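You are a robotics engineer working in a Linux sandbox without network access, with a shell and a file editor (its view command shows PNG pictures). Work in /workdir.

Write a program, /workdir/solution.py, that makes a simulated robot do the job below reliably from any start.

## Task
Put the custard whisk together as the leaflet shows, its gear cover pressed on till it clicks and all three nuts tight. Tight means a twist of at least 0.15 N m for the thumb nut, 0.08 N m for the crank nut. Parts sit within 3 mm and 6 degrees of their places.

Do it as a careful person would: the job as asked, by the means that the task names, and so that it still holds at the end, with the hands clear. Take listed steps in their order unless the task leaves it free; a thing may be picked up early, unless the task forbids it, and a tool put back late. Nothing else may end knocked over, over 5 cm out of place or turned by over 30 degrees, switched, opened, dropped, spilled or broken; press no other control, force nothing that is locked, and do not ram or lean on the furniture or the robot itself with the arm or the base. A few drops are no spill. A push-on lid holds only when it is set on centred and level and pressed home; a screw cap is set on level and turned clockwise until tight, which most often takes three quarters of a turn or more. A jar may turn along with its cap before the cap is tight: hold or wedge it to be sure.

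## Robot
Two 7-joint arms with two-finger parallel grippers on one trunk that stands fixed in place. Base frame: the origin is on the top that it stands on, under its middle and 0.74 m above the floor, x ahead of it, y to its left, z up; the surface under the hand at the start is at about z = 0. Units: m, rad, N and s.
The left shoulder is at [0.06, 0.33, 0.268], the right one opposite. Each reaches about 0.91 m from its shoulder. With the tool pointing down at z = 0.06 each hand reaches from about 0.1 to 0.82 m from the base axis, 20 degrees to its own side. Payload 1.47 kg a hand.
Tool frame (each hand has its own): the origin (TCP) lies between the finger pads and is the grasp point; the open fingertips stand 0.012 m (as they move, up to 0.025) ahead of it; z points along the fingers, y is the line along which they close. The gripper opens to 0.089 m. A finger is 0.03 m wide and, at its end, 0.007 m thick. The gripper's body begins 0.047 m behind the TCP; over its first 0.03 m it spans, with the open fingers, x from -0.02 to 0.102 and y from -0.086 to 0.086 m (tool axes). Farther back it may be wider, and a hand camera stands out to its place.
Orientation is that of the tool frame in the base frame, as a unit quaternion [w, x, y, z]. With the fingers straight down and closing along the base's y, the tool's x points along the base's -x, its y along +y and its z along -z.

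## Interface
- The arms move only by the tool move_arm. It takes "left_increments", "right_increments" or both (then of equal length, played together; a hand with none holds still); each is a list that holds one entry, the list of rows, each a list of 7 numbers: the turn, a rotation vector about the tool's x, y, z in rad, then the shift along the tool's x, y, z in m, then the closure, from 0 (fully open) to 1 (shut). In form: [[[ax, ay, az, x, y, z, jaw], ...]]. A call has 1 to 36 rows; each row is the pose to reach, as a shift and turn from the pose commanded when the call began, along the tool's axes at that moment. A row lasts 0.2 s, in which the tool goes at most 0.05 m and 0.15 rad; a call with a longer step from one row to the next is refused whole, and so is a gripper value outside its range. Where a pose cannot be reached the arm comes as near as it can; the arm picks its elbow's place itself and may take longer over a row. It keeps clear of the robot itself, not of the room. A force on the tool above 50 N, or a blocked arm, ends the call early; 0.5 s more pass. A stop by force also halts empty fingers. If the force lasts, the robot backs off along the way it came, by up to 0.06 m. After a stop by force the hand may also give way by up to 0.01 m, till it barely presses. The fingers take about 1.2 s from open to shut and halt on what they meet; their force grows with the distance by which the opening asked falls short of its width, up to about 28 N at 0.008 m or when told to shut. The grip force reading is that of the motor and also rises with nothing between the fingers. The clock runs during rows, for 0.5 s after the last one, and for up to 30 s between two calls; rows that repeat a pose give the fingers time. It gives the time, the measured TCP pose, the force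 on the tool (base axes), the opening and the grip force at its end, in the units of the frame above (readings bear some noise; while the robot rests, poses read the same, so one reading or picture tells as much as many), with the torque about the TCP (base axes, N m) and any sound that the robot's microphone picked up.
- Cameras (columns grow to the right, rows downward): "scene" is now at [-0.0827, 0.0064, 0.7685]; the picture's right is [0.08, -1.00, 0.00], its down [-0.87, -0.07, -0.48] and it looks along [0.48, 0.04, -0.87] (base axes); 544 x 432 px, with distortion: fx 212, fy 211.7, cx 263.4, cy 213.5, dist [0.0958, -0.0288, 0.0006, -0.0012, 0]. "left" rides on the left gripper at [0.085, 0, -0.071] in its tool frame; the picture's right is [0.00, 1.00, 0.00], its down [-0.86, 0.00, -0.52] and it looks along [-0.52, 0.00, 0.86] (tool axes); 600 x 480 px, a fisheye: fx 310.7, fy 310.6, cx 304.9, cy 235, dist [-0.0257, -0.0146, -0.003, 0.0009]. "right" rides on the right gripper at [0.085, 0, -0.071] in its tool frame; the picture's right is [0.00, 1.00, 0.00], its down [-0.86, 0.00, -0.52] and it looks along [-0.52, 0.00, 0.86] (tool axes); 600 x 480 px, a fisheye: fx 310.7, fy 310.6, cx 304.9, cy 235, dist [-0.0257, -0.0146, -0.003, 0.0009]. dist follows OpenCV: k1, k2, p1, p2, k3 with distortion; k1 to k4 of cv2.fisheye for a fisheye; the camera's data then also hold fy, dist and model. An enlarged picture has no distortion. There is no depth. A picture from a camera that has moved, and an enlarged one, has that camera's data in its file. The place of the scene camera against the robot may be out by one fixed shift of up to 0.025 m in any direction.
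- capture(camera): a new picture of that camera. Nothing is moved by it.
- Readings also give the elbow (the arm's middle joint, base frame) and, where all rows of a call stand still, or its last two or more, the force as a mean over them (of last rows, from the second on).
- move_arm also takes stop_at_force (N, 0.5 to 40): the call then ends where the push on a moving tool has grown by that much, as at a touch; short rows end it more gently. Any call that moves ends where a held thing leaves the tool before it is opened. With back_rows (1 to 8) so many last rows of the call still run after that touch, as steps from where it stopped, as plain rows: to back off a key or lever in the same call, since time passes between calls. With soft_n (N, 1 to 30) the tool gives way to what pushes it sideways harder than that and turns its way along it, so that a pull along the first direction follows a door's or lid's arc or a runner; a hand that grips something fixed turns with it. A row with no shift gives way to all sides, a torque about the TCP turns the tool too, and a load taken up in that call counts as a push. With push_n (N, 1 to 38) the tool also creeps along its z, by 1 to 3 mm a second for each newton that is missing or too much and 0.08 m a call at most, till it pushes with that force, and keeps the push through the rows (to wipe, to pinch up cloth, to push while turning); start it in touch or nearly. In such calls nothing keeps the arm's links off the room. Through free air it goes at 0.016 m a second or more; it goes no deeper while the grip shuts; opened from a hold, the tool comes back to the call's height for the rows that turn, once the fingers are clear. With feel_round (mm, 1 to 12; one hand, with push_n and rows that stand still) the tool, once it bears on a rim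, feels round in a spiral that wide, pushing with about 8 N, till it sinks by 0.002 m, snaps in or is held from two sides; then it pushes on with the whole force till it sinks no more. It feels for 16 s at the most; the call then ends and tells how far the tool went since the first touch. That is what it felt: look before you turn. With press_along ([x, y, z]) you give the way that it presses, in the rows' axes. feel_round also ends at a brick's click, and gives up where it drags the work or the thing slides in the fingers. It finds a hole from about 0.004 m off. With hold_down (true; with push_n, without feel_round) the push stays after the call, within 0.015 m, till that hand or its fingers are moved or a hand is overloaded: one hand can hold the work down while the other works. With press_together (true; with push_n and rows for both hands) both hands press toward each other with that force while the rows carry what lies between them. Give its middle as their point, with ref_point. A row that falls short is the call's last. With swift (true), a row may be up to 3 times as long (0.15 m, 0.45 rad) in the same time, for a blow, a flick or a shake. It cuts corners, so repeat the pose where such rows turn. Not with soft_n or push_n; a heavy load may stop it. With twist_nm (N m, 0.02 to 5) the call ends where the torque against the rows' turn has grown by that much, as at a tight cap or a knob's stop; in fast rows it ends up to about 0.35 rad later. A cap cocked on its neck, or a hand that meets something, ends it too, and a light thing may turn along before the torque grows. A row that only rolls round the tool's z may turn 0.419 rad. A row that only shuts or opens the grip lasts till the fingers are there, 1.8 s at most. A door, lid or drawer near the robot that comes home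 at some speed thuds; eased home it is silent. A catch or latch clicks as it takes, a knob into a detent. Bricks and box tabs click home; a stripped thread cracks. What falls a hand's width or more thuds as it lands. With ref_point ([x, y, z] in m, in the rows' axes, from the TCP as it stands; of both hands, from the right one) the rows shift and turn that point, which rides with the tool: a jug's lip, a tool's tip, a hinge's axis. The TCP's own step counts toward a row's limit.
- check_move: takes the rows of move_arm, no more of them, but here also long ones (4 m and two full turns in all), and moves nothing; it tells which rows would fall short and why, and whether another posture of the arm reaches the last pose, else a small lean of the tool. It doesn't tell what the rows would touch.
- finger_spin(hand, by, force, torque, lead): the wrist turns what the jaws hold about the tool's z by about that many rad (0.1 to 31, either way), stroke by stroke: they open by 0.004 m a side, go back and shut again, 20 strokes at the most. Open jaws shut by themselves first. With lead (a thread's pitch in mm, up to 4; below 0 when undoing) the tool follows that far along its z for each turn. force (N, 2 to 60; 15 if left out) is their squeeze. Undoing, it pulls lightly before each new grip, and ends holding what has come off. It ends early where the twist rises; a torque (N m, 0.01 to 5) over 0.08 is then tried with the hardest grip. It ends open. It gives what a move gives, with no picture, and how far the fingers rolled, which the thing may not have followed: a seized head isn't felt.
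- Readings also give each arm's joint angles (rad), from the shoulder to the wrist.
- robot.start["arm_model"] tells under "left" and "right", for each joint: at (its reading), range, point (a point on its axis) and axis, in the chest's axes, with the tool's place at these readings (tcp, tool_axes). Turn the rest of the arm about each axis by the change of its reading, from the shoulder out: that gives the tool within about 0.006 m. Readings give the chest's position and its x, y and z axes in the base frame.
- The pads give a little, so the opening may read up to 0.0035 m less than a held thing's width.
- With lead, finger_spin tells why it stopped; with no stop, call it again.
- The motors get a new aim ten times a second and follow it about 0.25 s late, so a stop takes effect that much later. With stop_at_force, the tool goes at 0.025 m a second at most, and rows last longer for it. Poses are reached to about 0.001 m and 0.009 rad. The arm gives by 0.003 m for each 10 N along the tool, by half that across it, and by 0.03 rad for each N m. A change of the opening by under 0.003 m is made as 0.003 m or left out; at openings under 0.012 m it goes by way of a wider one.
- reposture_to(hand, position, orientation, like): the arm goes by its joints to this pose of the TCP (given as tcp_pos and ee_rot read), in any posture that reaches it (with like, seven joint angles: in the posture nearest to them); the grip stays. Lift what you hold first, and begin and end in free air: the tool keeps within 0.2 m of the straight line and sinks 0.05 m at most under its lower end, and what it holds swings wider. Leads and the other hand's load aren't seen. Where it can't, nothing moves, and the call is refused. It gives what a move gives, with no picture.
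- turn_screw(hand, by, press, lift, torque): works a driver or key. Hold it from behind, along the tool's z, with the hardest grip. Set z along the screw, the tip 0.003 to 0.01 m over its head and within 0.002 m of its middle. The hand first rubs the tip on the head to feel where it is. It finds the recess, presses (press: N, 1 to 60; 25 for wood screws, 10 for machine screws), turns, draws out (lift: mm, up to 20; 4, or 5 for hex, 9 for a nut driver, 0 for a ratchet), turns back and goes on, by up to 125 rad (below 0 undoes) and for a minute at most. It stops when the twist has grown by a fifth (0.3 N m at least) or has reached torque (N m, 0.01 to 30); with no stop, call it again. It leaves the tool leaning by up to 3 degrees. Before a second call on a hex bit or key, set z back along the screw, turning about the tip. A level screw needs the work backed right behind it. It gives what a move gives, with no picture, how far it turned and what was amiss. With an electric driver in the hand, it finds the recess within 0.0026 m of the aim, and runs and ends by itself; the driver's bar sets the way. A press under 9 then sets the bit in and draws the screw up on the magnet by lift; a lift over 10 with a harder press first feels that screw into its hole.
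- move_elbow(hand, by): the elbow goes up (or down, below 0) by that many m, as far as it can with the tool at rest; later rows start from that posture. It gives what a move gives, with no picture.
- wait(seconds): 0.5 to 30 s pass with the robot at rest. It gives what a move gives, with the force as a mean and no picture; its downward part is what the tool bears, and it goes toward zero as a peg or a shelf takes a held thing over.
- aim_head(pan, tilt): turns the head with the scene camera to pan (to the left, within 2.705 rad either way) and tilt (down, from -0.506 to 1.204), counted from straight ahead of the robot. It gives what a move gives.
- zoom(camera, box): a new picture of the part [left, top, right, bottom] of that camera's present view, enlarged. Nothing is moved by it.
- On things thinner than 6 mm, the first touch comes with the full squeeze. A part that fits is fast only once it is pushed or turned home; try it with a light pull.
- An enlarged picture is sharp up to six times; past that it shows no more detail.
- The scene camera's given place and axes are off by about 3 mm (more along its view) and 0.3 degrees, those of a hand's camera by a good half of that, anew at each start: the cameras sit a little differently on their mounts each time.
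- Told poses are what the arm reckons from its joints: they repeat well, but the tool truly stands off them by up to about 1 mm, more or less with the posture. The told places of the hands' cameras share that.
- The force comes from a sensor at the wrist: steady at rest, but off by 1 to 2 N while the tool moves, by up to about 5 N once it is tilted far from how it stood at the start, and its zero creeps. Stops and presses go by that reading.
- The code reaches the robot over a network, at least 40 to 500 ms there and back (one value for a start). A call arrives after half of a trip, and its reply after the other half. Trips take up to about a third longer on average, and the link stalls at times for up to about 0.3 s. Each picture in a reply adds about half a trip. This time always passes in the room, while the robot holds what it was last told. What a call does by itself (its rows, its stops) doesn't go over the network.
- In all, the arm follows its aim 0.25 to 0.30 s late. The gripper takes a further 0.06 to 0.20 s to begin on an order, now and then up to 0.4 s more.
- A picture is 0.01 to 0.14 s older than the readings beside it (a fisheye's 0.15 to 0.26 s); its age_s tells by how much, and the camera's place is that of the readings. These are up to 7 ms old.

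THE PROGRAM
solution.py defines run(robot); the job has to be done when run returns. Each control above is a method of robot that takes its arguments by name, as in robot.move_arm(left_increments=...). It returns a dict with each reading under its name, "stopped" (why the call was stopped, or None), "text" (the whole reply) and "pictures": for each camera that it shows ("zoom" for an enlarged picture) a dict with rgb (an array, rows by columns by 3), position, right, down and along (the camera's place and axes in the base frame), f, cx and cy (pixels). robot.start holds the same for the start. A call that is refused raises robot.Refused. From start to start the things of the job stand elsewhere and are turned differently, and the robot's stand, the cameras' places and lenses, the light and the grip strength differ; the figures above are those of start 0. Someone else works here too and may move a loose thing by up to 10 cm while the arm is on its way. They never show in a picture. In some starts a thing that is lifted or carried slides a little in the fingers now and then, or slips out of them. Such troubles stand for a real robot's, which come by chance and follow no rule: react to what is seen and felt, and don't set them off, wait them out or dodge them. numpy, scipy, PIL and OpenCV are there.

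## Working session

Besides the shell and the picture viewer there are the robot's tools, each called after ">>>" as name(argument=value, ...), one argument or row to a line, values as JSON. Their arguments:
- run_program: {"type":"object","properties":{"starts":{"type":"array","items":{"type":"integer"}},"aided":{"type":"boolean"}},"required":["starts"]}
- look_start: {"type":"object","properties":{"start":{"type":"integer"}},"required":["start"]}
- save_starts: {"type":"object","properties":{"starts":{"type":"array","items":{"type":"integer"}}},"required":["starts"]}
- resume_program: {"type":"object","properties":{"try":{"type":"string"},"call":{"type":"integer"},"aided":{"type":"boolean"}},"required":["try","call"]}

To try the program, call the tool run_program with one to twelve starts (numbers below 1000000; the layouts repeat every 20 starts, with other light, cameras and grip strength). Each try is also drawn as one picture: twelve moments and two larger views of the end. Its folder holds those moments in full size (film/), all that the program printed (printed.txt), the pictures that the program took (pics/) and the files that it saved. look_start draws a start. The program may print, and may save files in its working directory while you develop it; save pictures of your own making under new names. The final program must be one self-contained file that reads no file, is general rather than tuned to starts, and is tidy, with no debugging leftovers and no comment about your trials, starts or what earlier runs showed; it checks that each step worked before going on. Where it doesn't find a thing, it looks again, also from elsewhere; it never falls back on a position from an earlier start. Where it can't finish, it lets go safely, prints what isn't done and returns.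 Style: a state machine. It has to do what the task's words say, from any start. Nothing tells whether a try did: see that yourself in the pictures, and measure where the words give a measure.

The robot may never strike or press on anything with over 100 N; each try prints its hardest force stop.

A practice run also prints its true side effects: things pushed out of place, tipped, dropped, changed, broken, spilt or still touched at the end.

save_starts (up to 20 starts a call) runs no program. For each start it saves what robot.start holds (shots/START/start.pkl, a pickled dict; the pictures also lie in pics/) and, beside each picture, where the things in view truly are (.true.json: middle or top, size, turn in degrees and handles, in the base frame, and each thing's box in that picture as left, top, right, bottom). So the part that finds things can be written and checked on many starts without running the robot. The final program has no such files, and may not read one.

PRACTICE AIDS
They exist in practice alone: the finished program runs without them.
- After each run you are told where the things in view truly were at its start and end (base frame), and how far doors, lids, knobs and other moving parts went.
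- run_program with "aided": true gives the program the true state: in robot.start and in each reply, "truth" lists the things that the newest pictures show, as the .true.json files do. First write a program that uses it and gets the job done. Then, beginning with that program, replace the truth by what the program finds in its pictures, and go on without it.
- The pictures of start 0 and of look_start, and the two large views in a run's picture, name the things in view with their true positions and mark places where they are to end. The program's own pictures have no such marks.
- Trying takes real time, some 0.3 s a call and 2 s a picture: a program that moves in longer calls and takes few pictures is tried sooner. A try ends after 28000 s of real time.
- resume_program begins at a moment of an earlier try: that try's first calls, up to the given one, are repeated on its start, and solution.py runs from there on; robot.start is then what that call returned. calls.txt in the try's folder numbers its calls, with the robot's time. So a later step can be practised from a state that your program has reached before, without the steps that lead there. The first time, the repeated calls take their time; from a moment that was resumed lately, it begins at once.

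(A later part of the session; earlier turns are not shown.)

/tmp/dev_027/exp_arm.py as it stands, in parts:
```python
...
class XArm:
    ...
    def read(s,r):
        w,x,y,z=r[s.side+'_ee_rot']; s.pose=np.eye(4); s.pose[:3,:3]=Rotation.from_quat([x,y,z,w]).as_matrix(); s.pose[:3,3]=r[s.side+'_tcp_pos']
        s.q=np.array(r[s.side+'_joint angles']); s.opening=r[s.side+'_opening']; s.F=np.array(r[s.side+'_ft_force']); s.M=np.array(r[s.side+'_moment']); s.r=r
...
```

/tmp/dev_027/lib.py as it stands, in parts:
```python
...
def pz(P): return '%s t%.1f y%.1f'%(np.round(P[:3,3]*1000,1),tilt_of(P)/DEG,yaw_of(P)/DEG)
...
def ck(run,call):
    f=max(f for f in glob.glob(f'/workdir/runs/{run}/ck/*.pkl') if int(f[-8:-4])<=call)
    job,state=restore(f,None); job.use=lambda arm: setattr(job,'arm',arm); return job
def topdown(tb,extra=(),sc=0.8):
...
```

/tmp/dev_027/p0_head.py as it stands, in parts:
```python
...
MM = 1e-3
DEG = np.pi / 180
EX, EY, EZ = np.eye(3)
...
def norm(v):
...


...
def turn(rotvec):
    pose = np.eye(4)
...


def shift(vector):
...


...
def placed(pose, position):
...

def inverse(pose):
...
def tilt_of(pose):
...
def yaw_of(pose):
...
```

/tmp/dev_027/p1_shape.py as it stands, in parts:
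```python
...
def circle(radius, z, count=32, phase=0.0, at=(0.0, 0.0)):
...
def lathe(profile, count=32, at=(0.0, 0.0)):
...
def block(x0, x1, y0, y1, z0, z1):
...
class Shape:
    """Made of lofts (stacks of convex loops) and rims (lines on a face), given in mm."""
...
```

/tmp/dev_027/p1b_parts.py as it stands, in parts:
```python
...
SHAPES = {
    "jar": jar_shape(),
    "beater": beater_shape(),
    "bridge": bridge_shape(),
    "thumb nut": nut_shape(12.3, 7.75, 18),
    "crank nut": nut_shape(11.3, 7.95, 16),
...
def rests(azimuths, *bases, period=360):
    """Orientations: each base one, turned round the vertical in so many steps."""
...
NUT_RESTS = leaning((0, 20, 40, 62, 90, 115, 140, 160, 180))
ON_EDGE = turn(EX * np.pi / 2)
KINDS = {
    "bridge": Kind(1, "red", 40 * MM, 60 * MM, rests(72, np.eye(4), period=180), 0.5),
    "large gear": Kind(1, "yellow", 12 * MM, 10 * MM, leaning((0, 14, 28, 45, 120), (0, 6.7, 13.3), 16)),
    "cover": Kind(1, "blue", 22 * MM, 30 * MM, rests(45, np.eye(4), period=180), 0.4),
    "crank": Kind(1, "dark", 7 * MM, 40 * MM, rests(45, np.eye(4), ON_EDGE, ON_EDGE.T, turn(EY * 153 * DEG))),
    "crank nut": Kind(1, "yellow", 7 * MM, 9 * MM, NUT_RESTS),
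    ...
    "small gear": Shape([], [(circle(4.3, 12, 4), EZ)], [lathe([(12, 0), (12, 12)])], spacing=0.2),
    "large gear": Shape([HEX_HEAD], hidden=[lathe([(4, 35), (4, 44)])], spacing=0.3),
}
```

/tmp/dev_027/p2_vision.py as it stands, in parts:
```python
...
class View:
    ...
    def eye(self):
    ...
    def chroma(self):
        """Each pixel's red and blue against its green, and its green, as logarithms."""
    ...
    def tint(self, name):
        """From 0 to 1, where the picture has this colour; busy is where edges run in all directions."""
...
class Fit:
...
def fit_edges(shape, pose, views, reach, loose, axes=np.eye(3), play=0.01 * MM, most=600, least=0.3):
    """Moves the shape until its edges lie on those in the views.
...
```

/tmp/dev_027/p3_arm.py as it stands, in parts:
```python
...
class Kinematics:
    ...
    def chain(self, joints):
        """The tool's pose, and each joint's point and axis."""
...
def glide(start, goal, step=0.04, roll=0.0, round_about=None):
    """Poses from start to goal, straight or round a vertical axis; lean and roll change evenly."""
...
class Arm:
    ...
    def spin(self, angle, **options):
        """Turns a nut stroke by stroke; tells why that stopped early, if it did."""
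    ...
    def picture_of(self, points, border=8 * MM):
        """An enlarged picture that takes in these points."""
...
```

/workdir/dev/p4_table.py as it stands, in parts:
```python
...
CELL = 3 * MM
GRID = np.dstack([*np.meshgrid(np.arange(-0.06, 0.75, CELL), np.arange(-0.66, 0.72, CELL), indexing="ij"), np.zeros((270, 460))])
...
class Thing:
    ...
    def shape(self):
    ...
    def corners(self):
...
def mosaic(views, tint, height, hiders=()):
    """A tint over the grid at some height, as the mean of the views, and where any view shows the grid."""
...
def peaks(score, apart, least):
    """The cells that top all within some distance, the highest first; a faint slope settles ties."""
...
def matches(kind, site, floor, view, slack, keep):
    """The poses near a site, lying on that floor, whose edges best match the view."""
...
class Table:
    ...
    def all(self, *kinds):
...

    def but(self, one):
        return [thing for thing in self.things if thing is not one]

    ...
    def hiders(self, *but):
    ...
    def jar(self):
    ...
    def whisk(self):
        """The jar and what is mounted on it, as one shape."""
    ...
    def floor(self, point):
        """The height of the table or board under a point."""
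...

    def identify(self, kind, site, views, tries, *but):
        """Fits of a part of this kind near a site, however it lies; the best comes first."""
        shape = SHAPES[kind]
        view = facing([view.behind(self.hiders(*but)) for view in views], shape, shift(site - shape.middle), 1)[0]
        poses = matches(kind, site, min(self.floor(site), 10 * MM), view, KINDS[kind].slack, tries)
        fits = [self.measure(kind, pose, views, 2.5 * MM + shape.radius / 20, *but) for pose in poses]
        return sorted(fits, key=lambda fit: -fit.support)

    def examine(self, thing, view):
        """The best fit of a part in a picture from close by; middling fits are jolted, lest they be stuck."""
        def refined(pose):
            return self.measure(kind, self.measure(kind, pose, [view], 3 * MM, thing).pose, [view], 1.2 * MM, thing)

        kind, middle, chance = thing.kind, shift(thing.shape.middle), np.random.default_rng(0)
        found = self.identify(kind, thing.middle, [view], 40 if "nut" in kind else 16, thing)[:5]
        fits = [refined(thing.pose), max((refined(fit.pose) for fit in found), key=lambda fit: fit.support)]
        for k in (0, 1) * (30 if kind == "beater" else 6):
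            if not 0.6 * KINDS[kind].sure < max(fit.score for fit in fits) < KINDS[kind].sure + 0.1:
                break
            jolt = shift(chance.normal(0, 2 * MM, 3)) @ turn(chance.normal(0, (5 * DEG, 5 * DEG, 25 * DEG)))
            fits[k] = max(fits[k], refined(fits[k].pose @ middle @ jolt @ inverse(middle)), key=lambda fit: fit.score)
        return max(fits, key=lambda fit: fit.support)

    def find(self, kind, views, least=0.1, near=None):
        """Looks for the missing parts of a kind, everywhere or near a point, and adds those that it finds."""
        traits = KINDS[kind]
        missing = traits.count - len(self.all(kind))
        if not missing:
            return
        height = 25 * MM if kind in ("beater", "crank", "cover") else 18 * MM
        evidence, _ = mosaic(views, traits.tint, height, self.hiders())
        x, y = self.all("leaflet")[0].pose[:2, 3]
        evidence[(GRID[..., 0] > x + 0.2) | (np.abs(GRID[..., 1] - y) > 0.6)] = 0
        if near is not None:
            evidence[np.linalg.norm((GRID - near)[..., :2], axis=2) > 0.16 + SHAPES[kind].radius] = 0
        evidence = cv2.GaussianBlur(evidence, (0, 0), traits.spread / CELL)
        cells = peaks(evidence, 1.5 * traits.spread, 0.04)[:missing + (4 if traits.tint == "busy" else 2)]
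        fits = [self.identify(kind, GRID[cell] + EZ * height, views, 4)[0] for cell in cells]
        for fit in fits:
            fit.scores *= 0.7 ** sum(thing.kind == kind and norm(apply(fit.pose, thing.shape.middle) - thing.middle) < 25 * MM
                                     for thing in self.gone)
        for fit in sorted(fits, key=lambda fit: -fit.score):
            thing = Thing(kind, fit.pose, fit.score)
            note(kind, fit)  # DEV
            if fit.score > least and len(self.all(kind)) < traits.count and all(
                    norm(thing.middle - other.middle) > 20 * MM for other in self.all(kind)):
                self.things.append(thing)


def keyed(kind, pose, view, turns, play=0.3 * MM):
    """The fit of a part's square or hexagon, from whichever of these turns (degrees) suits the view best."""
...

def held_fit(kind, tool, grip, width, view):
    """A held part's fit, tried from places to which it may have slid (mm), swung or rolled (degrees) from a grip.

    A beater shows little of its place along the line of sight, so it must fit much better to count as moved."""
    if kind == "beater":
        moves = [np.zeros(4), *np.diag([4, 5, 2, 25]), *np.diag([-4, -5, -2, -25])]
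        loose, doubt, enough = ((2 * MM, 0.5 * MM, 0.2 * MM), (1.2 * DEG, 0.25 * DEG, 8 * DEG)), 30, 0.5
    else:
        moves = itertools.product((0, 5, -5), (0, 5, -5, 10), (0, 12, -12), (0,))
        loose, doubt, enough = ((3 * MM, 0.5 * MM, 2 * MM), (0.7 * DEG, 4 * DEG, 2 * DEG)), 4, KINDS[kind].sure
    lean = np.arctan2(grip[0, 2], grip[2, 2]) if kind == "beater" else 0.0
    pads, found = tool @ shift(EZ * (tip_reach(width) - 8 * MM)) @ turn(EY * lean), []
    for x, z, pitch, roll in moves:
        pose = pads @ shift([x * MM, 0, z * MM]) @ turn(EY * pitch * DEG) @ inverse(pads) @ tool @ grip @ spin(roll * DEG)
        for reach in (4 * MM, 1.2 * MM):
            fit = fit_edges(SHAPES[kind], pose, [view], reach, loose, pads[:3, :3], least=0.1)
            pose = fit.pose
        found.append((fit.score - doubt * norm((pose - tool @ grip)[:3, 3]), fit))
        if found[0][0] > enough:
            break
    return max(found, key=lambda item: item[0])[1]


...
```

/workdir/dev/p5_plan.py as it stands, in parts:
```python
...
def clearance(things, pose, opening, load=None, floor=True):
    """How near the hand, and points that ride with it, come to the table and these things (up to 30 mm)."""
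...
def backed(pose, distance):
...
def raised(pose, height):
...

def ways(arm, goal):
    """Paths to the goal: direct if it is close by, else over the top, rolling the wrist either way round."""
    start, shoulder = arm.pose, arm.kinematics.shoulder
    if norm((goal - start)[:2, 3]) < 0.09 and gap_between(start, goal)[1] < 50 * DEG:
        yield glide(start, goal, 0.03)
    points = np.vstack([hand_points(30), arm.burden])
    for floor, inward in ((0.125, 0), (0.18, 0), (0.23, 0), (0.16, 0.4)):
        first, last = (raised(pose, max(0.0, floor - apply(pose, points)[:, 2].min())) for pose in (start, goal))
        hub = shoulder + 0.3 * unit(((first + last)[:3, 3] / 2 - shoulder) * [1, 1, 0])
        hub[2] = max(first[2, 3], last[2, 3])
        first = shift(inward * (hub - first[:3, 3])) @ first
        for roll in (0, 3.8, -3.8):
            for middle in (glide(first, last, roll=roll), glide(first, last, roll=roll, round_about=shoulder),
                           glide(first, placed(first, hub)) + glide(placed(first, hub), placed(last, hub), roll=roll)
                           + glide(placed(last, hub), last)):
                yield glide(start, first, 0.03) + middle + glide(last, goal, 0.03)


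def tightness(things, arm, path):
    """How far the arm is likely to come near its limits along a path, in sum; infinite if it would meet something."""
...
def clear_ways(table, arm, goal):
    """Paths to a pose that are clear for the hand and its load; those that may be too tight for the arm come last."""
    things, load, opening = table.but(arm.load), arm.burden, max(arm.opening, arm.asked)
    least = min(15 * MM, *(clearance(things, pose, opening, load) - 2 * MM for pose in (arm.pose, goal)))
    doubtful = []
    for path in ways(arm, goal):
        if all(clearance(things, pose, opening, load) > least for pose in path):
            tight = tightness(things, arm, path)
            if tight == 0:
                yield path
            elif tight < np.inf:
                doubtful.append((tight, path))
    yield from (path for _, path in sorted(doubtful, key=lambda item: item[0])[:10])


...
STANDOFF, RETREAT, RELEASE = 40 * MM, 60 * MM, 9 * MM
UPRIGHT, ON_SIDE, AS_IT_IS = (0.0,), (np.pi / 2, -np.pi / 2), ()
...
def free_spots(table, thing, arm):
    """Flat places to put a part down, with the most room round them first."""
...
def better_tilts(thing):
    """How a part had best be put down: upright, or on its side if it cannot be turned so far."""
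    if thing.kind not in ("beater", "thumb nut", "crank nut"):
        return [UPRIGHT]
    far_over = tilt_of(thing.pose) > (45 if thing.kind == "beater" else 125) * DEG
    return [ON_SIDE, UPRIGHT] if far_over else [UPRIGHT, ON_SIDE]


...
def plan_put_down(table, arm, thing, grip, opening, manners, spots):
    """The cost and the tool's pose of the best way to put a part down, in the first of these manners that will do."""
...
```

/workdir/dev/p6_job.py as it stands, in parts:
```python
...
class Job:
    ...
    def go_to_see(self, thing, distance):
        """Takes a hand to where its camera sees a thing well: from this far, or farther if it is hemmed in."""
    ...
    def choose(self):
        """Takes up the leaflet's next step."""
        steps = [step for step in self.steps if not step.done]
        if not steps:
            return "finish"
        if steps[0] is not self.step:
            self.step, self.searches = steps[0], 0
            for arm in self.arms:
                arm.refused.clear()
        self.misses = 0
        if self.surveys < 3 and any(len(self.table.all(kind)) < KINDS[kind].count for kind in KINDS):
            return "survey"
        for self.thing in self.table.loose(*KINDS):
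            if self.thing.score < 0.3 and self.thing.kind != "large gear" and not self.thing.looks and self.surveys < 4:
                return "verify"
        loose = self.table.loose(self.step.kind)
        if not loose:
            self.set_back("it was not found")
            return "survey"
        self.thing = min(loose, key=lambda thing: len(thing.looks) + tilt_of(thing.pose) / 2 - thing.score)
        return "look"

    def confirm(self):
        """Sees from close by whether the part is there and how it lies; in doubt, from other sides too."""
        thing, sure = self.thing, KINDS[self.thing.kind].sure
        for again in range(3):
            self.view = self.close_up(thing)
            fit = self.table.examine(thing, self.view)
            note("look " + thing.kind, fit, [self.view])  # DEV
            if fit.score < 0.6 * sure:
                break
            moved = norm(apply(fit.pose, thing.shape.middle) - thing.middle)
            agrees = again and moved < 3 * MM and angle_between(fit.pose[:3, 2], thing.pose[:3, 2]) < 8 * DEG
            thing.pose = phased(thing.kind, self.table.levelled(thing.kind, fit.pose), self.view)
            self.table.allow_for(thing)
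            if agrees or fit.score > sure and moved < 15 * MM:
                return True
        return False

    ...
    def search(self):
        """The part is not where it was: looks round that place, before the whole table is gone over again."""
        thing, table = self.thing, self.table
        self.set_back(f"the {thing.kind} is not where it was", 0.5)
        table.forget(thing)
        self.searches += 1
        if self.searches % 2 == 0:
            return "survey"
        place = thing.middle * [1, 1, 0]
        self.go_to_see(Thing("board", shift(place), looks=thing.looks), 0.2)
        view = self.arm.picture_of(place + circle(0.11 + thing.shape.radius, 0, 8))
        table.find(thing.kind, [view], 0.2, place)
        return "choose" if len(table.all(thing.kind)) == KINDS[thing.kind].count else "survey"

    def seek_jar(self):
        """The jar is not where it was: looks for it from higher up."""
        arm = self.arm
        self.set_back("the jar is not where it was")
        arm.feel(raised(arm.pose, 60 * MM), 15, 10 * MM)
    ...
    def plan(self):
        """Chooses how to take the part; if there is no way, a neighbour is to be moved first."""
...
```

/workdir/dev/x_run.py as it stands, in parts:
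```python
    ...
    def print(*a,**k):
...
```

View /workdir/v/a.png

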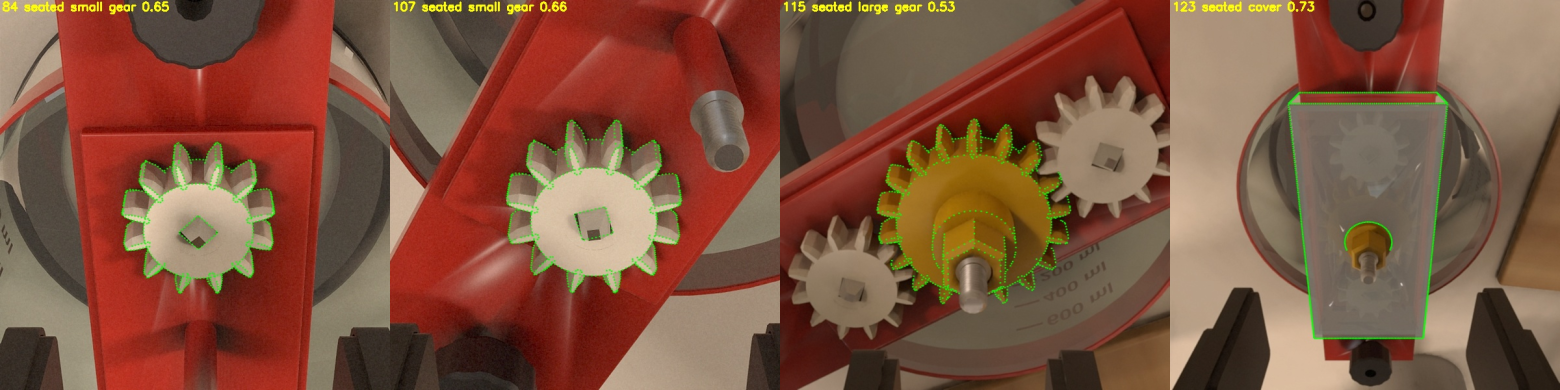

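```bash
cd /workdir && cat > /tmp/t2.py <<'E'
exec(open('/workdir/dev/lib.py').read())
def why(job,goal):
    arm=job.arm; tb=job.table; things,load,opening=tb.but(arm.load),arm.burden,max(arm.opening,arm.asked)
    least=min(15*MM,*(clearance(things,p,opening,load)-2*MM for p in (arm.pose,goal))); print('least',least,pz(arm.pose),pz(goal),'joints',arm.joints)
    for k,path in enumerate(ways(arm,goal)):
        c=[clearance(things,p,opening,load) for p in path]; i=int(np.argmin(c))
        who=min(things,key=lambda t:clearance([t],path[i],opening,load,floor=False)).kind
        print(k,len(path),'min %.1f at %d'%(c[i]/MM,i),who,'tight',tightness(things,arm,path) if c[i]>least else '-')
job=ck('028_start106',619); print(job.thing.kind,job.arm.side); job.arm.refused=[]; job.plan(); job.arm.asked=job.grasp.opening
why(job,backed(job.thing.pose@job.grasp.pose,STANDOFF))
cv2.imwrite('/workdir/v/b.png',topdown(job.table,[(job.thing.pose@job.grasp.pose,0.04)]))
job=ck('028_start117',647); arm=job.arm; th=job.thing; print(th.kind,arm.side,len(arm.refused)); arm.refused=[]
c,place=plan_put_down(job.table,arm,th,arm.grip,job.grasp.width+RELEASE,list(itertools.product([*better_tilts(th),AS_IT_IS],(False,True))),free_spots(job.table,th,arm))
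why(job,raised(place,0.04))
E
OMP_NUM_THREADS=1 python3 /tmp/t2.py 2>&1 | awk 'NR<22 || (NR>38 && NR<62)'
```

```text
crank right
plan right fitting False cost 1.82 open 39  pitch -130 [ 264.7 -115.5   31.3] t140.0 y-84.4
least 0.005082299795001745 [ 329.3 -480.1  299.2] t165.0 y-89.4 [ 268.4 -141.    62. ] t140.0 y-84.4 joints [ 0.71 -0.99 -0.91  2.24 -0.46  1.63 -1.51]
0 15 min 0.8 at 13 bridge tight -
1 16 min 0.8 at 14 bridge tight -
2 20 min 0.8 at 18 bridge tight -
3 55 min 0.8 at 53 bridge tight -
4 55 min 0.8 at 53 bridge tight -
5 66 min 0.8 at 64 bridge tight -
6 52 min 0.8 at 50 bridge tight -
7 52 min 0.8 at 50 bridge tight -
8 63 min 0.8 at 61 bridge tight -
9 15 min 0.8 at 13 bridge tight -
10 16 min 0.8 at 14 bridge tight -
11 21 min 0.8 at 19 bridge tight -
12 56 min 0.8 at 54 bridge tight -
13 56 min 0.8 at 54 bridge tight -
14 67 min 0.8 at 65 bridge tight -
15 53 min 0.8 at 51 bridge tight -
16 53 min 0.8 at 51 bridge tight -
17 64 min 0.8 at 62 bridge tight -
35 64 min 0.8 at 62 bridge tight -
crank left 14
least -0.0008348446786403656 [  76.2 -105.9   75.2] t170.3 y88.1 [ 151.9 -150.3   83.8] t116.0 y0.0 joints [ 1.74  0.24 -0.19  2.2   0.    0.87 -0.46]
0 19 min -1.4 at 0 mast tight -
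1 19 min -1.4 at 0 mast tight -
2 28 min -19.2 at 3 mast tight -
3 47 min -1.4 at 0 mast tight -
4 47 min -1.4 at 0 mast tight -
5 56 min -19.2 at 3 mast tight -
6 19 min -1.4 at 0 mast tight -
7 19 min -1.4 at 0 mast tight -
8 28 min -19.2 at 3 mast tight -
9 23 min -1.4 at 0 mast tight -
10 23 min -1.4 at 0 mast tight -
11 32 min -1.4 at 0 mast tight -
12 51 min -1.4 at 0 mast tight -
13 51 min -1.4 at 0 mast tight -
14 60 min -1.4 at 0 mast tight -
15 23 min -1.4 at 0 mast tight -
16 23 min -1.4 at 0 mast tight -
17 32 min -1.4 at 0 mast tight -
18 27 min -1.4 at 0 mast tight -
19 27 min -1.4 at 0 mast tight -
```

```bash
cd /workdir && for s in 103 108; do echo "=== $s"; n=$(grep -n 'practice drop' runs/028_start$s/log.txt | tail -1 | cut -d: -f1); tail -n +$n runs/028_start$s/log.txt | grep -E '!!!|look beater|seated|sits|  beater|plan' | cut -c8-130 | head -24; done; python3 - <<'E'
import glob,cv2,numpy as np
ims=[]
for s in (103,108):
    fs=sorted(glob.glob(f'runs/028_start{s}/fits/*.jpg'))
    fs=[f for f in fs if 'whisk' in f or 'look' in f or 'seated' in f]
    print([f.split('/')[-1][:-4] for f in fs])
    for f in [f'runs/028_start{s}/film/'+sorted(__import__('os').listdir(f'runs/028_start{s}/film'))[-1]]+[f for f in fs if 'seated' in f][-1:]+fs[-6:-4]:
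        im=cv2.imread(f); k=390/max(im.shape[:2]); im=cv2.resize(im,None,fx=k,fy=k,interpolation=cv2.INTER_AREA); c=np.zeros((390,390,3),np.uint8); c[:im.shape[0],:im.shape[1]]=im[:390,:390]; ims.append(c)
M=np.vstack([np.hstack(ims[i:i+4]) for i in range(0,8,4)]); cv2.imwrite('v/a.png',M)
E
```

```text
=== 103
!!! beater: practice drop at [0.36 0.08 0.22]
!!! beater: the beater is not where it was
   beater [0.28] [299.  -24.2  13.2] t75.6 y53.3
   beater [0.25] [503.1 293.4  19.5] t95.2 y-89.4
   beater [0.19] [255.7 -34.3  52.1] t116.6 y-42.8
   beater [0.19] [ 250.1 -116.7   11.4] t73.6 y113.8
   beater [0.02] [450.1 -34.4   7.1] t52.8 y145.9
   look beater [0.12] [365.8  40.2  -3.6] t42.5 y-117.2
!!! beater: the beater is not where it was
   beater [0.22 0.4 ] [373.6 360.4  45.1] t106.0 y-5.2
   beater [0.16 0.28] [337.6 463.9   7.2] t19.6 y53.8
   beater [0.23 0.18] [346.7 461.   51.2] t118.4 y-56.2
   beater [0.18 0.16] [392.6 154.5  43.7] t118.2 y-51.3
   beater [0.12 0.1 ] [293.8 -35.9  -2.6] t54.1 y-163.5
   look beater [0.12] [378.5 512.8  10.2] t68.8 y-129.5
!!! beater: the beater is not where it was
   beater [0.44] [451.  336.9  10.4] t57.1 y148.3
   beater [0.26] [190.8 517.8  32.4] t103.3 y51.8
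   beater [0.24] [331.5 358.6  13.1] t69.7 y72.7
   beater [0.22] [431.9 345.6  26.4] t91.0 y171.0
   beater [0.15] [330.5 443.6   8.8] t39.3 y43.4
   look beater [0.27] [224.1 523.8  26.8] t82.9 y49.5
   look beater [0.28] [320.7 535.3  25.7] t97.3 y-179.7
   look beater [0.27] [243.2 521.4  -2.9] t27.3 y140.5
=== 108
!!! beater: practice drop at [0.39 0.13 0.21]
   seated beater [0.03] [406.  136.9  10.2] t0.6 y11.0
   seated beater [0.12] [406.7 136.5  12. ] t1.1 y13.0
   sits [-0.2  0.2  0. ] t1.2 y2.4
!!! beater: it is not home
== look beater call 112
   look beater [0.01] [409.2 304.3   6.2] t73.7 y-176.2
!!! beater: the beater is not where it was
   beater [0.36] [447.  -22.7  27.4] t92.9 y-179.4
   beater [0.35] [443.9 -41.5   9.4] t83.8 y171.0
   beater [0.31] [509.2 306.3  24.9] t89.8 y-84.2
   beater [0.26] [435.8 235.8  22.1] t93.7 y-136.1
   beater [0.19] [352.6 155.2  21.3] t96.1 y-85.4
== look beater call 120
   look beater [0.1] [447.6  23.7   7.7] t52.2 y-133.1
!!! beater: the beater is not where it was
   beater [0.22 0.2 ] [ 736.2 -256.7   15.7] t90.1 y81.3
   beater [0.23 0.17] [347.3 358.8  54. ] t117.7 y147.0
   beater [0.2] [ 739.7 -180.     4.7] t71.8 y113.8
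   beater [0.16 0.17] [338.  462.5   7.9] t17.4 y49.0
   beater [0.21 0.08] [ 419.8 -308.9   55.4] t121.8 y31.9
   look beater [0.14] [ 736.5 -179.2    6.8] t86.2 y-99.6
!!! beater: the beater is not where it was
   beater [0.21] [ 728.1 -247.    19.4] t94.7 y-80.3
['016_look_beater', '019_look_beater', '032_look_beater', '034_look_beater', '035_look_beater', '036_look_beater', '049_look_beater', '051_look_beater', '064_look_beater', '067_look_beater', '069_whisk', '070_whisk', '071_seated_beater', '071_whisk', '072_whisk', '073_seated_beater', '073_whisk', '074_look_beater', '076_whisk', '077_whisk', '078_seated_beater', '078_whisk', '079_seated_beater', '079_whisk', '080_look_beater', '081_look_beater', '082_look_beater', '084_look_beater', '097_look_beater', '099_look_beater', '100_look_beater', '101_look_beater', '114_look_beater', '128_look_beater', '129_look_beater', '130_look_beater', '143_look_beater', '144_look_beater', '145_look_beater', '146_look_beater', '147_look_beater', '148_look_beater', '149_look_beater', '151_look_beater', '164_look_beater']
['016_look_beater', '019_look_beater', '021_whisk', '022_whisk', '023_seated_beater', '023_whisk', '024_seated_beater', '024_whisk', '025_look_beater', '027_seated_beater', '027_whisk', '028_seated_beater', '028_whisk', '029_look_beater', '031_look_beater', '044_look_beater', '046_look_beater', '059_look_beater', '060_look_beater', '062_look_beater', '075_look_beater', '077_look_beater', '078_look_beater', '091_look_beater', '092_look_beater', '093_look_beater', '095_look_beater', '108_look_beater', '110_look_beater', '123_look_beater', '124_look_beater', '125_look_beater']
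```

View /workdir/v/a.png

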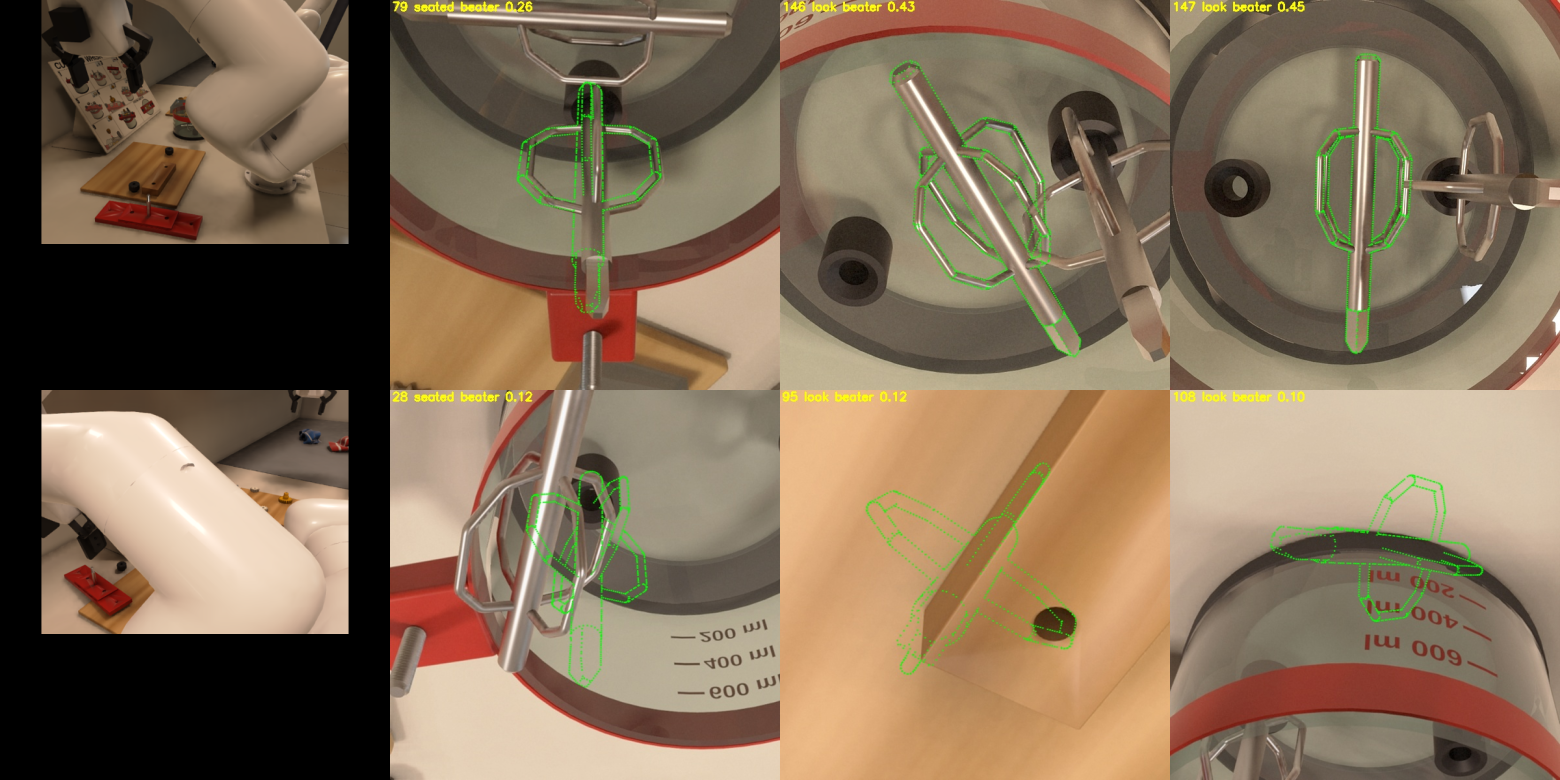

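```bash
cd /workdir && cat > /tmp/ed.py <<'E'
def sub(f,a,b,n=1):
    f='/workdir/dev/'+f; s=open(f).read(); assert s.count(a)==n,(f,a,s.count(a)); open(f,'w').write(s.replace(a,b))
E
python3 - <<'E'
exec(open('/tmp/ed.py').read())
# --- cover: which way up
sub('p1b_parts.py','''rests(45, np.eye(4), period=180), 0.4),''','''rests(45, np.eye(4), ON_END, period=180), 0.4),''')
sub('p1b_parts.py','''ON_EDGE = turn(EX * np.pi / 2)
''','''ON_EDGE, ON_END = turn(EX * np.pi / 2), turn(EY * np.pi / 2)
''')
sub('p1b_parts.py','''hidden=[lathe([(4, 35), (4, 44)])], spacing=0.3),
''','''hidden=[lathe([(4, 35), (4, 44)])], spacing=0.3),
    "cover": Shape([], [(circle(10.55, 25), EZ), (circle(10.55, 23), -EZ)], [block(-1, 1, -1, 1, 23, 25)], spacing=0.5),
''')
sub('p4_table.py','''def held_fit(''','''def right_way_up(pose, view):
    """The cover looks the same turned over, but for its hole: of those two poses, the one at which this fits too."""
    middle = shift(SHAPES["cover"].middle)
    over = pose @ middle @ turn(EY * np.pi) @ inverse(middle)
    as_it_is, turned = (keyed("cover", option, view, (0,), MM).score for option in (pose, over))
    note("hole %.2f %.2f" % (as_it_is, turned), Fit(pose, np.zeros(1), 0, 0))  # DEV
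    return over if turned > as_it_is + 0.1 else pose


def held_fit(''')
sub('p6_job.py','''            agrees = again and moved''','''            if thing.kind == "cover":
                fit.pose = right_way_up(fit.pose, self.view)
            agrees = again and moved''')
sub('p5_plan.py','''("beater", "thumb nut", "crank nut"):''','''("beater", "thumb nut", "crank nut", "cover"):''')
# --- ways from under things
sub('p5_plan.py','''def ways(arm, goal):
    """Paths to the goal: direct if it is close by, else over the top, rolling the wrist either way round."""
    start, shoulder = arm.pose, arm.kinematics.shoulder
''','''def ways(arm, start, goal):
    """Paths to the goal: direct if it is close by, else over the top, rolling the wrist either way round."""
    shoulder = arm.kinematics.shoulder
''')
sub('p5_plan.py','''    things, load, opening = table.but(arm.load), arm.burden, max(arm.opening, arm.asked)
    least = min(15 * MM, *(clearance(things, pose, opening, load) - 2 * MM for pose in (arm.pose, goal)))
    doubtful = []
    for path in ways(arm, goal):
        if all(clearance(things, pose, opening, load) > least for pose in path):
''','''    def is_clear(path):
        return all(clearance(things, pose, opening, load) > least for pose in path)

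    def doorway(pose):
        """The pose itself, or one near it if something hangs over it, from which the way up is clear."""
        doors = [pose, backed(pose, 50 * MM), *(shift(step) @ pose for step in circle(50 * MM, 10 * MM, 8))]
        return next((door for door in doors if is_clear(
            glide(pose, door, 10 * MM) + glide(door, raised(door, 90 * MM), 10 * MM))), pose)

    def detours():
        out, back_in = doorway(start), doorway(goal)
        if out is not start or back_in is not goal:
            yield from (glide(start, out, 0.02) + path + glide(back_in, goal, 0.02) for path in ways(arm, out, back_in))

    things, start, load, opening = table.but(arm.load), arm.pose, arm.burden, max(arm.opening, arm.asked)
    least = min(15 * MM, *(clearance(things, pose, opening, load) - 2 * MM for pose in (start, goal)))
    doubtful = []
    for path in itertools.chain(ways(arm, start, goal), detours()):
        if is_clear(path):
''')
# --- parts on the whisk
sub('p4_table.py','''    def identify(self, kind, site, views, tries, *but):
        """Fits of a part of this kind near a site, however it lies; the best comes first."""
''','''    def identify(self, kind, site, level, views, tries, *but):
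        """Fits of a part near a site, however it lies on the table or at a level of the whisk; the best comes first."""
''')
sub('p4_table.py','matches(kind, site, min(self.floor(site), 10 * MM), view,','matches(kind, site, level or min(self.floor(site), 10 * MM), view,')
sub('p4_table.py','''        found = self.identify(kind, thing.middle, [view], 40 if "nut" in kind else 16, thing)[:5]
''','''        lowest = thing.corners[:, 2].min()
        found = self.identify(kind, thing.middle, lowest * (lowest > 40 * MM), [view], 40 if "nut" in kind else 16, thing)[:5]
''')
sub('p4_table.py','''    def find(self, kind, views, least=0.1, near=None):
        """Looks for the missing parts of a kind, everywhere or near a point, and adds those that it finds."""
        traits = KINDS[kind]
        missing = traits.count - len(self.all(kind))
        if not missing:
            return
        height = 25 * MM if kind in ("beater", "crank", "cover") else 18 * MM
        evidence, _ = mosaic(views, traits.tint, height, self.hiders())
        x, y = self.all("leaflet")[0].pose[:2, 3]
        evidence[(GRID[..., 0] > x + 0.2) | (np.abs(GRID[..., 1] - y) > 0.6)] = 0
        if near is not None:
            evidence[np.linalg.norm((GRID - near)[..., :2], axis=2) > 0.16 + SHAPES[kind].radius] = 0
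        evidence = cv2.GaussianBlur(evidence, (0, 0), traits.spread / CELL)
        cells = peaks(evidence, 1.5 * traits.spread, 0.04)[:missing + (4 if traits.tint == "busy" else 2)]
        fits = [self.identify(kind, GRID[cell] + EZ * height, views, 4)[0] for cell in cells]
        for fit in fits:
''','''    def candidates(self, kind, views, area, level=0.0):
        """Fits of a part where its colour shows within an area of the grid, on the table or at a level of the whisk."""
        traits = KINDS[kind]
        height = level + (25 * MM if kind in ("beater", "crank", "cover") else 18 * MM)
        under = self.all("jar", "bridge", "cover") if level else []
        evidence = mosaic(views, traits.tint, height, self.hiders(*under))[0] * area
        evidence = cv2.GaussianBlur(evidence, (0, 0), traits.spread / CELL)
        cells = peaks(evidence, 1.5 * traits.spread, 0.04)[:self.missing(kind) + (4 if traits.tint == "busy" else 2)]
        return [self.identify(kind, GRID[cell] + EZ * height, level, views, 4)[0] for cell in cells]

    def find(self, kind, views, least=0.1, near=None):
        """Looks on the table for the missing parts of a kind, everywhere or near a point."""
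        x, y = self.all("leaflet")[0].pose[:2, 3]
        area = (GRID[..., 0] < x + 0.2) & (np.abs(GRID[..., 1] - y) < 0.6)
        if near is not None:
            area &= np.linalg.norm((GRID - near)[..., :2], axis=2) < 0.16 + SHAPES[kind].radius
        if self.missing(kind):
            self.adopt(kind, self.candidates(kind, views, area), least)

    def find_on_whisk(self, kind, view):
        """Looks for a part that has fallen into the jar or across its rim, or onto what is mounted on it."""
        area = np.linalg.norm(GRID[..., :2] - self.jar.pose[:2, 3], axis=2) < 0.105
        levels = {"beater": (5, 66), "bridge": (85,)}.get(kind, (94, 114))
        self.adopt(kind, [fit for level in levels for fit in self.candidates(kind, [view], area, level * MM)], KINDS[kind].sure)

    def adopt(self, kind, fits, least):
        """Takes the best of these fits for the missing parts."""
        for fit in fits:
''')
sub('p4_table.py','''            if fit.score > least and len(self.all(kind)) < traits.count and all(
                    norm(thing.middle - other.middle) > 20 * MM for other in self.all(kind)):
''','''            if fit.score > least and self.missing(kind) and all(
                    norm(thing.middle - other.middle) > 20 * MM for other in self.all(kind)):
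''')
sub('p4_table.py','''    def but(self, one):''','''    def missing(self, kind):
        return KINDS[kind].count - len(self.all(kind))

    def but(self, one):''')
sub('p6_job.py','any(len(self.table.all(kind)) < KINDS[kind].count for kind in KINDS)','any(map(self.table.missing, KINDS))')
sub('p6_job.py','''        if self.searches % 2 == 0:
            return "survey"
        place = thing.middle * [1, 1, 0]
''','''        place = thing.middle * [1, 1, 0]
        if norm(place[:2] - table.jar.pose[:2, 3]) < 0.14:
            self.go_to_see(table.jar, 0.17)
            table.find_on_whisk(thing.kind, self.arm.picture_of(table.jar.corners, 20 * MM))
            if not table.missing(thing.kind):
                self.thing = table.things[-1]
                return "look"
        if self.searches % 2 == 0:
            return "survey"
''')
sub('p6_job.py','''        return "choose" if len(table.all(thing.kind)) == KINDS[thing.kind].count else "survey"''','''        return "survey" if table.missing(thing.kind) else "choose"''')
E
grep -n "identify\|ways(" tools/*.py dev/*.py | grep -v "^dev/p" | cut -c1-120
cat > /tmp/t3.py <<'E'
exec(open('/workdir/dev/lib.py').read())
say=lambda *a:0
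import re
job=ck('028_start106',619); job.arm.refused=[]; job.plan(); job.arm.asked=job.grasp.opening
t=time.time(); print([len(p) for p in itertools.islice(clear_ways(job.table,job.arm,backed(job.thing.pose@job.grasp.pose,STANDOFF)),3)],time.time()-t)
job=ck('028_start117',647); arm=job.arm; th=job.thing; arm.refused=[]
c,place=plan_put_down(job.table,arm,th,arm.grip,job.grasp.width+RELEASE,list(itertools.product([*better_tilts(th),AS_IT_IS],(False,True))),free_spots(job.table,th,arm))
t=time.time(); print([len(p) for p in itertools.islice(clear_ways(job.table,job.arm,raised(place,0.04)),3)],time.time()-t)
# hole test on all cover looks
def note(n,*a):
    if n.startswith('hole'): out.append(n)
for run in sorted(glob.glob('/workdir/runs/02[678]_start*')):
    out=[]
    for l in re.findall(r'zoom (\d+) .*\n.*look cover \[(.*?)\] \[(.*?)\] t(\S+) y(\S+)',open(run+'/log.txt').read()):
        v=load(run.split('/')[-1],int(l[0])); p=np.array(l[2].split(),float)*MM
        if float(l[1])<0.3: continue
        P=shift(p)@spin(float(l[4])*DEG)
        for r in (8,3,1.2): P=fit_edges(SHAPES['cover'],P,[v],r*MM,(3*MM,10*DEG)).pose
        right_way_up(P,v)
    print(run[-12:],out)
E
OMP_NUM_THREADS=1 python3 /tmp/t3.py
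```

```text
[16, 17, 21] 4.442747354507446
[21, 21, 21] 1.5474367141723633
/026_start63 ['hole 0.66 0.04']
/026_start64 ['hole 0.50 0.04']
/026_start66 ['hole 0.33 0.10']
/026_start69 ['hole 0.60 0.02']
/026_start72 []
/026_start85 ['hole 0.61 0.06']
/026_start93 ['hole 0.37 0.11']
/026_start94 ['hole 0.59 0.03']
/027_start70 ['hole 0.32 0.10']
/027_start71 ['hole 0.58 0.03']
/027_start75 ['hole 0.67 0.05']
/027_start76 ['hole 0.51 0.07']
/027_start78 ['hole 0.32 0.04']
/027_start84 []
/027_start89 ['hole 0.59 0.04']
/027_start92 ['hole 0.45 0.05']
028_start101 ['hole 0.61 0.12', 'hole 0.56 0.01']
028_start102 ['hole 0.55 0.02', 'hole 0.37 0.07']
028_start103 []
028_start105 ['hole 0.55 0.05', 'hole 0.14 0.57', 'hole 0.00 0.56', 'hole 0.05 0.56', 'hole 0.12 0.55']
028_start106 ['hole 0.32 0.10', 'hole 0.09 0.69', 'hole 0.12 0.58', 'hole 0.07 0.70', 'hole 0.09 0.69', 'hole 0.09 0.69', 'hole 0.08 0.64']
028_start108 []
028_start113 ['hole 0.31 0.09', 'hole 0.39 0.13']
028_start117 ['hole 0.51 0.10', 'hole 0.09 0.52', 'hole 0.13 0.52']
```

```bash
cd /workdir && cat > /tmp/t4.py <<'E'
exec(open('/workdir/dev/lib.py').read())
say=lambda *a:0
run,call=sys.argv[1],int(sys.argv[2])
job=ck(run,call); tb=job.table; th=job.thing; print(th.kind,pz(th.pose)); th.pose=right_way_up(th.pose,job.view)
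for a in job.arms: a.refused=[]
for rnd in range(4):
    t=time.time()
    try: job.plan()
    except Trouble as e: print('FAIL',e); break
    g=job.grasp; P=th.pose@g.pose
    if job.fitting: print('fit'); break
    c,place=plan_put_down(tb,job.arm,th,g.grip,g.width+RELEASE,list(itertools.product([*better_tilts(th),AS_IT_IS],(False,True))),free_spots(tb,th,job.arm)); th.pose=place@g.grip
    print(job.arm.side,'bulk'*int(g.pinch.play!=4.5),'pick',pz(P),'place',pz(place),'c %.1f'%c,'->',pz(th.pose),'low %.1f'%(th.corners[:,2].min()/MM),'%.0fs'%(time.time()-t))
    if tilt_of(th.pose)<40*DEG: th.pose=placed(spin(yaw_of(th.pose)),[*th.middle[:2],tb.floor(th.middle)])
E
for a in "028_start106 338" "028_start105 630" "028_start117 403"; do OMP_NUM_THREADS=1 python3 /tmp/t4.py $a > /tmp/o_${a% *}.txt 2>&1 & done; wait; cat /tmp/o_028*; grep -n -E '^.{7}(   cover|   look cover|!!! cover|   held cover|== (survey|search|put_down))' runs/028_start117/log.txt | sed -n 12,60p | cut -c1-120
```

```text
cover [240.6  88.    6.9] t12.2 y68.4
left  pick [234.3  87.1  32.8] t164.1 y-31.8 place [533.7 570.7  67.1] t116.0 y120.0 c 3.2 -> [534.  570.1  63.7] t106.0 y120.0 low 0.0 5s
left  pick [544.8 551.5  71.9] t154.0 y120.0 place [534.2 569.8  37.8] t116.0 y120.0 c 3.2 -> [538.3 562.7  16.3] t16.0 y120.0 low -0.0 7s
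fit
cover [ 150.5 -119.6    0.9] t0.0 y66.5
right  pick [ 153.  -113.8   27.1] t160.0 y-113.5 place [ 553.6 -308.9   68.4] t118.0 y120.0 c 2.9 -> [ 553.8 -309.3   62. ] t98.0 y-60.0 low 0.0 7s
right  pick [ 564.7 -328.2   71. ] t152.0 y120.0 place [ 560.  -330.8   30.1] t118.0 y-90.0 c 2.9 -> [ 560.  -321.7    8.2] t8.0 y90.0 low -0.0 8s
fit
cover [429.9 -65.2   2.6] t6.9 y116.8
fit
615:[1459] == search large gear call 352
668:[1599]    look cover [0.69] [ 432.3 -257.9    9.4] t7.9 y148.0
686:[1651] !!! cover: practice drop at [0.34 0.02 0.19]
690:[1657] == search cover call 394
691:[1657] !!! cover: the cover is not where it was
695:[1680]    cover [0.43] [429.9 -65.2   2.6] t6.9 y116.8
701:[1706]    look cover [0.46] [421.4 -68.5   4.5] t5.5 y115.9
720:[1766]    held cover [0.47] [309.5  53.3 161. ] t3.5 y-7.4
726:[1775]    held cover [0.49] [308.5  52.6 150.4] t0.2 y-7.8
742:[1851] !!! cover: it does not go into its seat
748:[1879]    held cover [0.48] [309.5  52.8 165.5] t0.2 y172.2
754:[1887]    held cover [0.48] [310.1  52.5 150.9] t0.4 y171.7
770:[1954] !!! cover: it does not go into its seat
775:[1976]    held cover [0.48] [310.2  52.1 166.1] t0.3 y172.2
781:[1986]    held cover [0.46] [309.7  52.7 150.7] t0.6 y172.2
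797:[2069] !!! cover: it does not go into its seat
799:[2079] == put_down cover call 454
802:[2090]    held cover [0.42] [ 320.  -261.7   51.8] t1.5 y-150.1
812:[2117]    look cover [0.16] [ 330.3 -217.6    9.9] t13.8 y118.2
813:[2117] == search cover call 465
814:[2117] !!! cover: the cover is not where it was
815:[2117] == survey cover call 465
838:[2172] !!! cover: it was not found
839:[2172] == survey cover call 493
860:[2225]    cover [0.08 0.09] [ 306.3 -266.4   12.2] t0.5 y30.8
862:[2225] !!! cover: it was not found
863:[2225] == survey cover call 519
884:[2278]    cover [0.16 0.18] [ 325.6 -255.7   11.1] t0.4 y30.6
885:[2278]    cover [0.04 0.03] [330.   38.4  -0.9] t7.1 y25.8
890:[2295]    look cover [0.31] [ 321.2 -259.5   10.2] t0.1 y30.5
893:[2310]    look cover [0.2] [ 321.7 -259.8   10.8] t0.4 y30.5
894:[2310] == search cover call 551
895:[2310] !!! cover: the cover is not where it was
898:[2321] == survey cover call 554
922:[2387] !!! cover: it was not found
923:[2387] == survey cover call 583
944:[2446]    cover [0.06 0.06] [ 303.9 -267.9   12. ] t0.3 y30.7
946:[2446] !!! cover: it was not found
969:[2499] == put_down crank call 623
976:[2511] == search crank call 628
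1004:[2584] == put_down crank call 647
1006:[2585] == put_down crank call 647
1008:[2586] == put_down crank call 647
1010:[2587] == put_down crank call 647
1012:[2588] == put_down crank call 647
1014:[2589] == put_down crank call 647
1016:[2589] == put_down crank call 647
1018:[2591] == put_down crank call 647
1020:[2592] == put_down crank call 647
```

```bash
cd /workdir && cat > /tmp/t5.py <<'E'
exec(open('/workdir/dev/lib.py').read())
import re
ims=[]
for run,call,pat in (('028_start117',551,r'zoom (\d+) .*\n.*look cover'),('028_start106',338,r'zoom (\d+) .*\n.*look cover'),('028_start105',630,r'zoom (\d+) .*\n.*look cover')):
    job=ck(run,call); log=open('/workdir/runs/%s/log.txt'%run).read()
    for n in [int(x) for x in re.findall(pat,log)][:5]:
        v=load(run,n); v.white=[a for a in job.arms if a.side==v.side][0].white
        w,c,l=v.chroma(); w=w-v.white[0]; c=c-v.white[1]; H,W=w.shape; s=np.s_[int(H*.4):int(H*.6),int(W*.42):int(W*.58)]
        print(run,n,'warm %.2f cool %.2f light %.2f'%(np.median(w[s]),np.median(c[s]),np.median(l[s])-np.percentile(l,90)),{k:round(float(v.tint(k)[s].mean()),2) for k in ('blue','wood','ivory','dark')})
E
OMP_NUM_THREADS=1 python3 /tmp/t5.py; sed -n 866,884p runs/028_start117/log.txt | grep zoom | cut -c1-70
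```

```text
028_start117 89 warm -0.09 cool 0.05 light -0.79 {'blue': 0.97, 'wood': 0.0, 'ivory': 0.67, 'dark': 0.0}
028_start117 92 warm -0.04 cool 0.01 light -0.36 {'blue': 0.4, 'wood': 0.0, 'ivory': 0.81, 'dark': 0.0}
028_start117 107 warm 0.04 cool -0.06 light -0.51 {'blue': 0.0, 'wood': 0.4, 'ivory': 0.57, 'dark': 0.0}
028_start117 144 warm 0.02 cool -0.04 light -0.55 {'blue': 0.0, 'wood': 0.1, 'ivory': 0.9, 'dark': 0.0}
028_start117 145 warm 0.07 cool -0.10 light -0.47 {'blue': 0.05, 'wood': 0.4, 'ivory': 0.51, 'dark': 0.0}
028_start106 76 warm -0.10 cool 0.06 light -0.51 {'blue': 0.99, 'wood': 0.0, 'ivory': 0.54, 'dark': 0.0}
028_start106 79 warm -0.07 cool 0.05 light -0.46 {'blue': 0.78, 'wood': 0.0, 'ivory': 0.86, 'dark': 0.0}
028_start106 80 warm -0.04 cool 0.00 light -0.78 {'blue': 0.1, 'wood': 0.0, 'ivory': 0.87, 'dark': 0.0}
028_start106 95 warm -0.06 cool 0.03 light -0.43 {'blue': 0.64, 'wood': 0.0, 'ivory': 0.97, 'dark': 0.0}
028_start106 110 warm -0.06 cool 0.03 light -0.50 {'blue': 0.77, 'wood': 0.0, 'ivory': 0.7, 'dark': 0.0}
028_start105 167 warm -0.06 cool 0.04 light -0.72 {'blue': 0.99, 'wood': 0.0, 'ivory': 0.98, 'dark': 0.0}
028_start105 170 warm -0.11 cool 0.07 light -0.47 {'blue': 0.91, 'wood': 0.0, 'ivory': 0.1, 'dark': 0.0}
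028_start105 185 warm -0.07 cool 0.03 light -0.61 {'blue': 0.58, 'wood': 0.0, 'ivory': 1.0, 'dark': 0.0}
028_start105 200 warm -0.06 cool 0.04 light -0.47 {'blue': 0.71, 'wood': 0.0, 'ivory': 0.95, 'dark': 0.0}
028_start105 216 warm -0.06 cool 0.04 light -0.47 {'blue': 0.72, 'wood': 0.0, 'ivory': 0.95, 'dark': 0.0}
[2234] #523 zoom 133 left [290, 30, 535, 275] dt2.0
[2239] #526 zoom 134 left [75, 30, 320, 275] dt2.1
[2241] #527 zoom 135 left [290, 30, 535, 275] dt1.9
[2245] #530 zoom 136 left [75, 30, 320, 275] dt1.9
[2247] #531 zoom 137 left [290, 30, 535, 275] dt1.9
[2254] #536 zoom 138 right [75, 30, 320, 275] dt2.1
[2256] #537 zoom 139 right [290, 30, 535, 275] dt2.0
[2261] #540 zoom 140 right [75, 30, 320, 275] dt1.8
[2263] #541 zoom 141 right [290, 30, 535, 275] dt2.0
[2268] #544 zoom 142 right [75, 30, 320, 275] dt2.5
[2270] #545 zoom 143 right [290, 30, 535, 275] dt1.9
```

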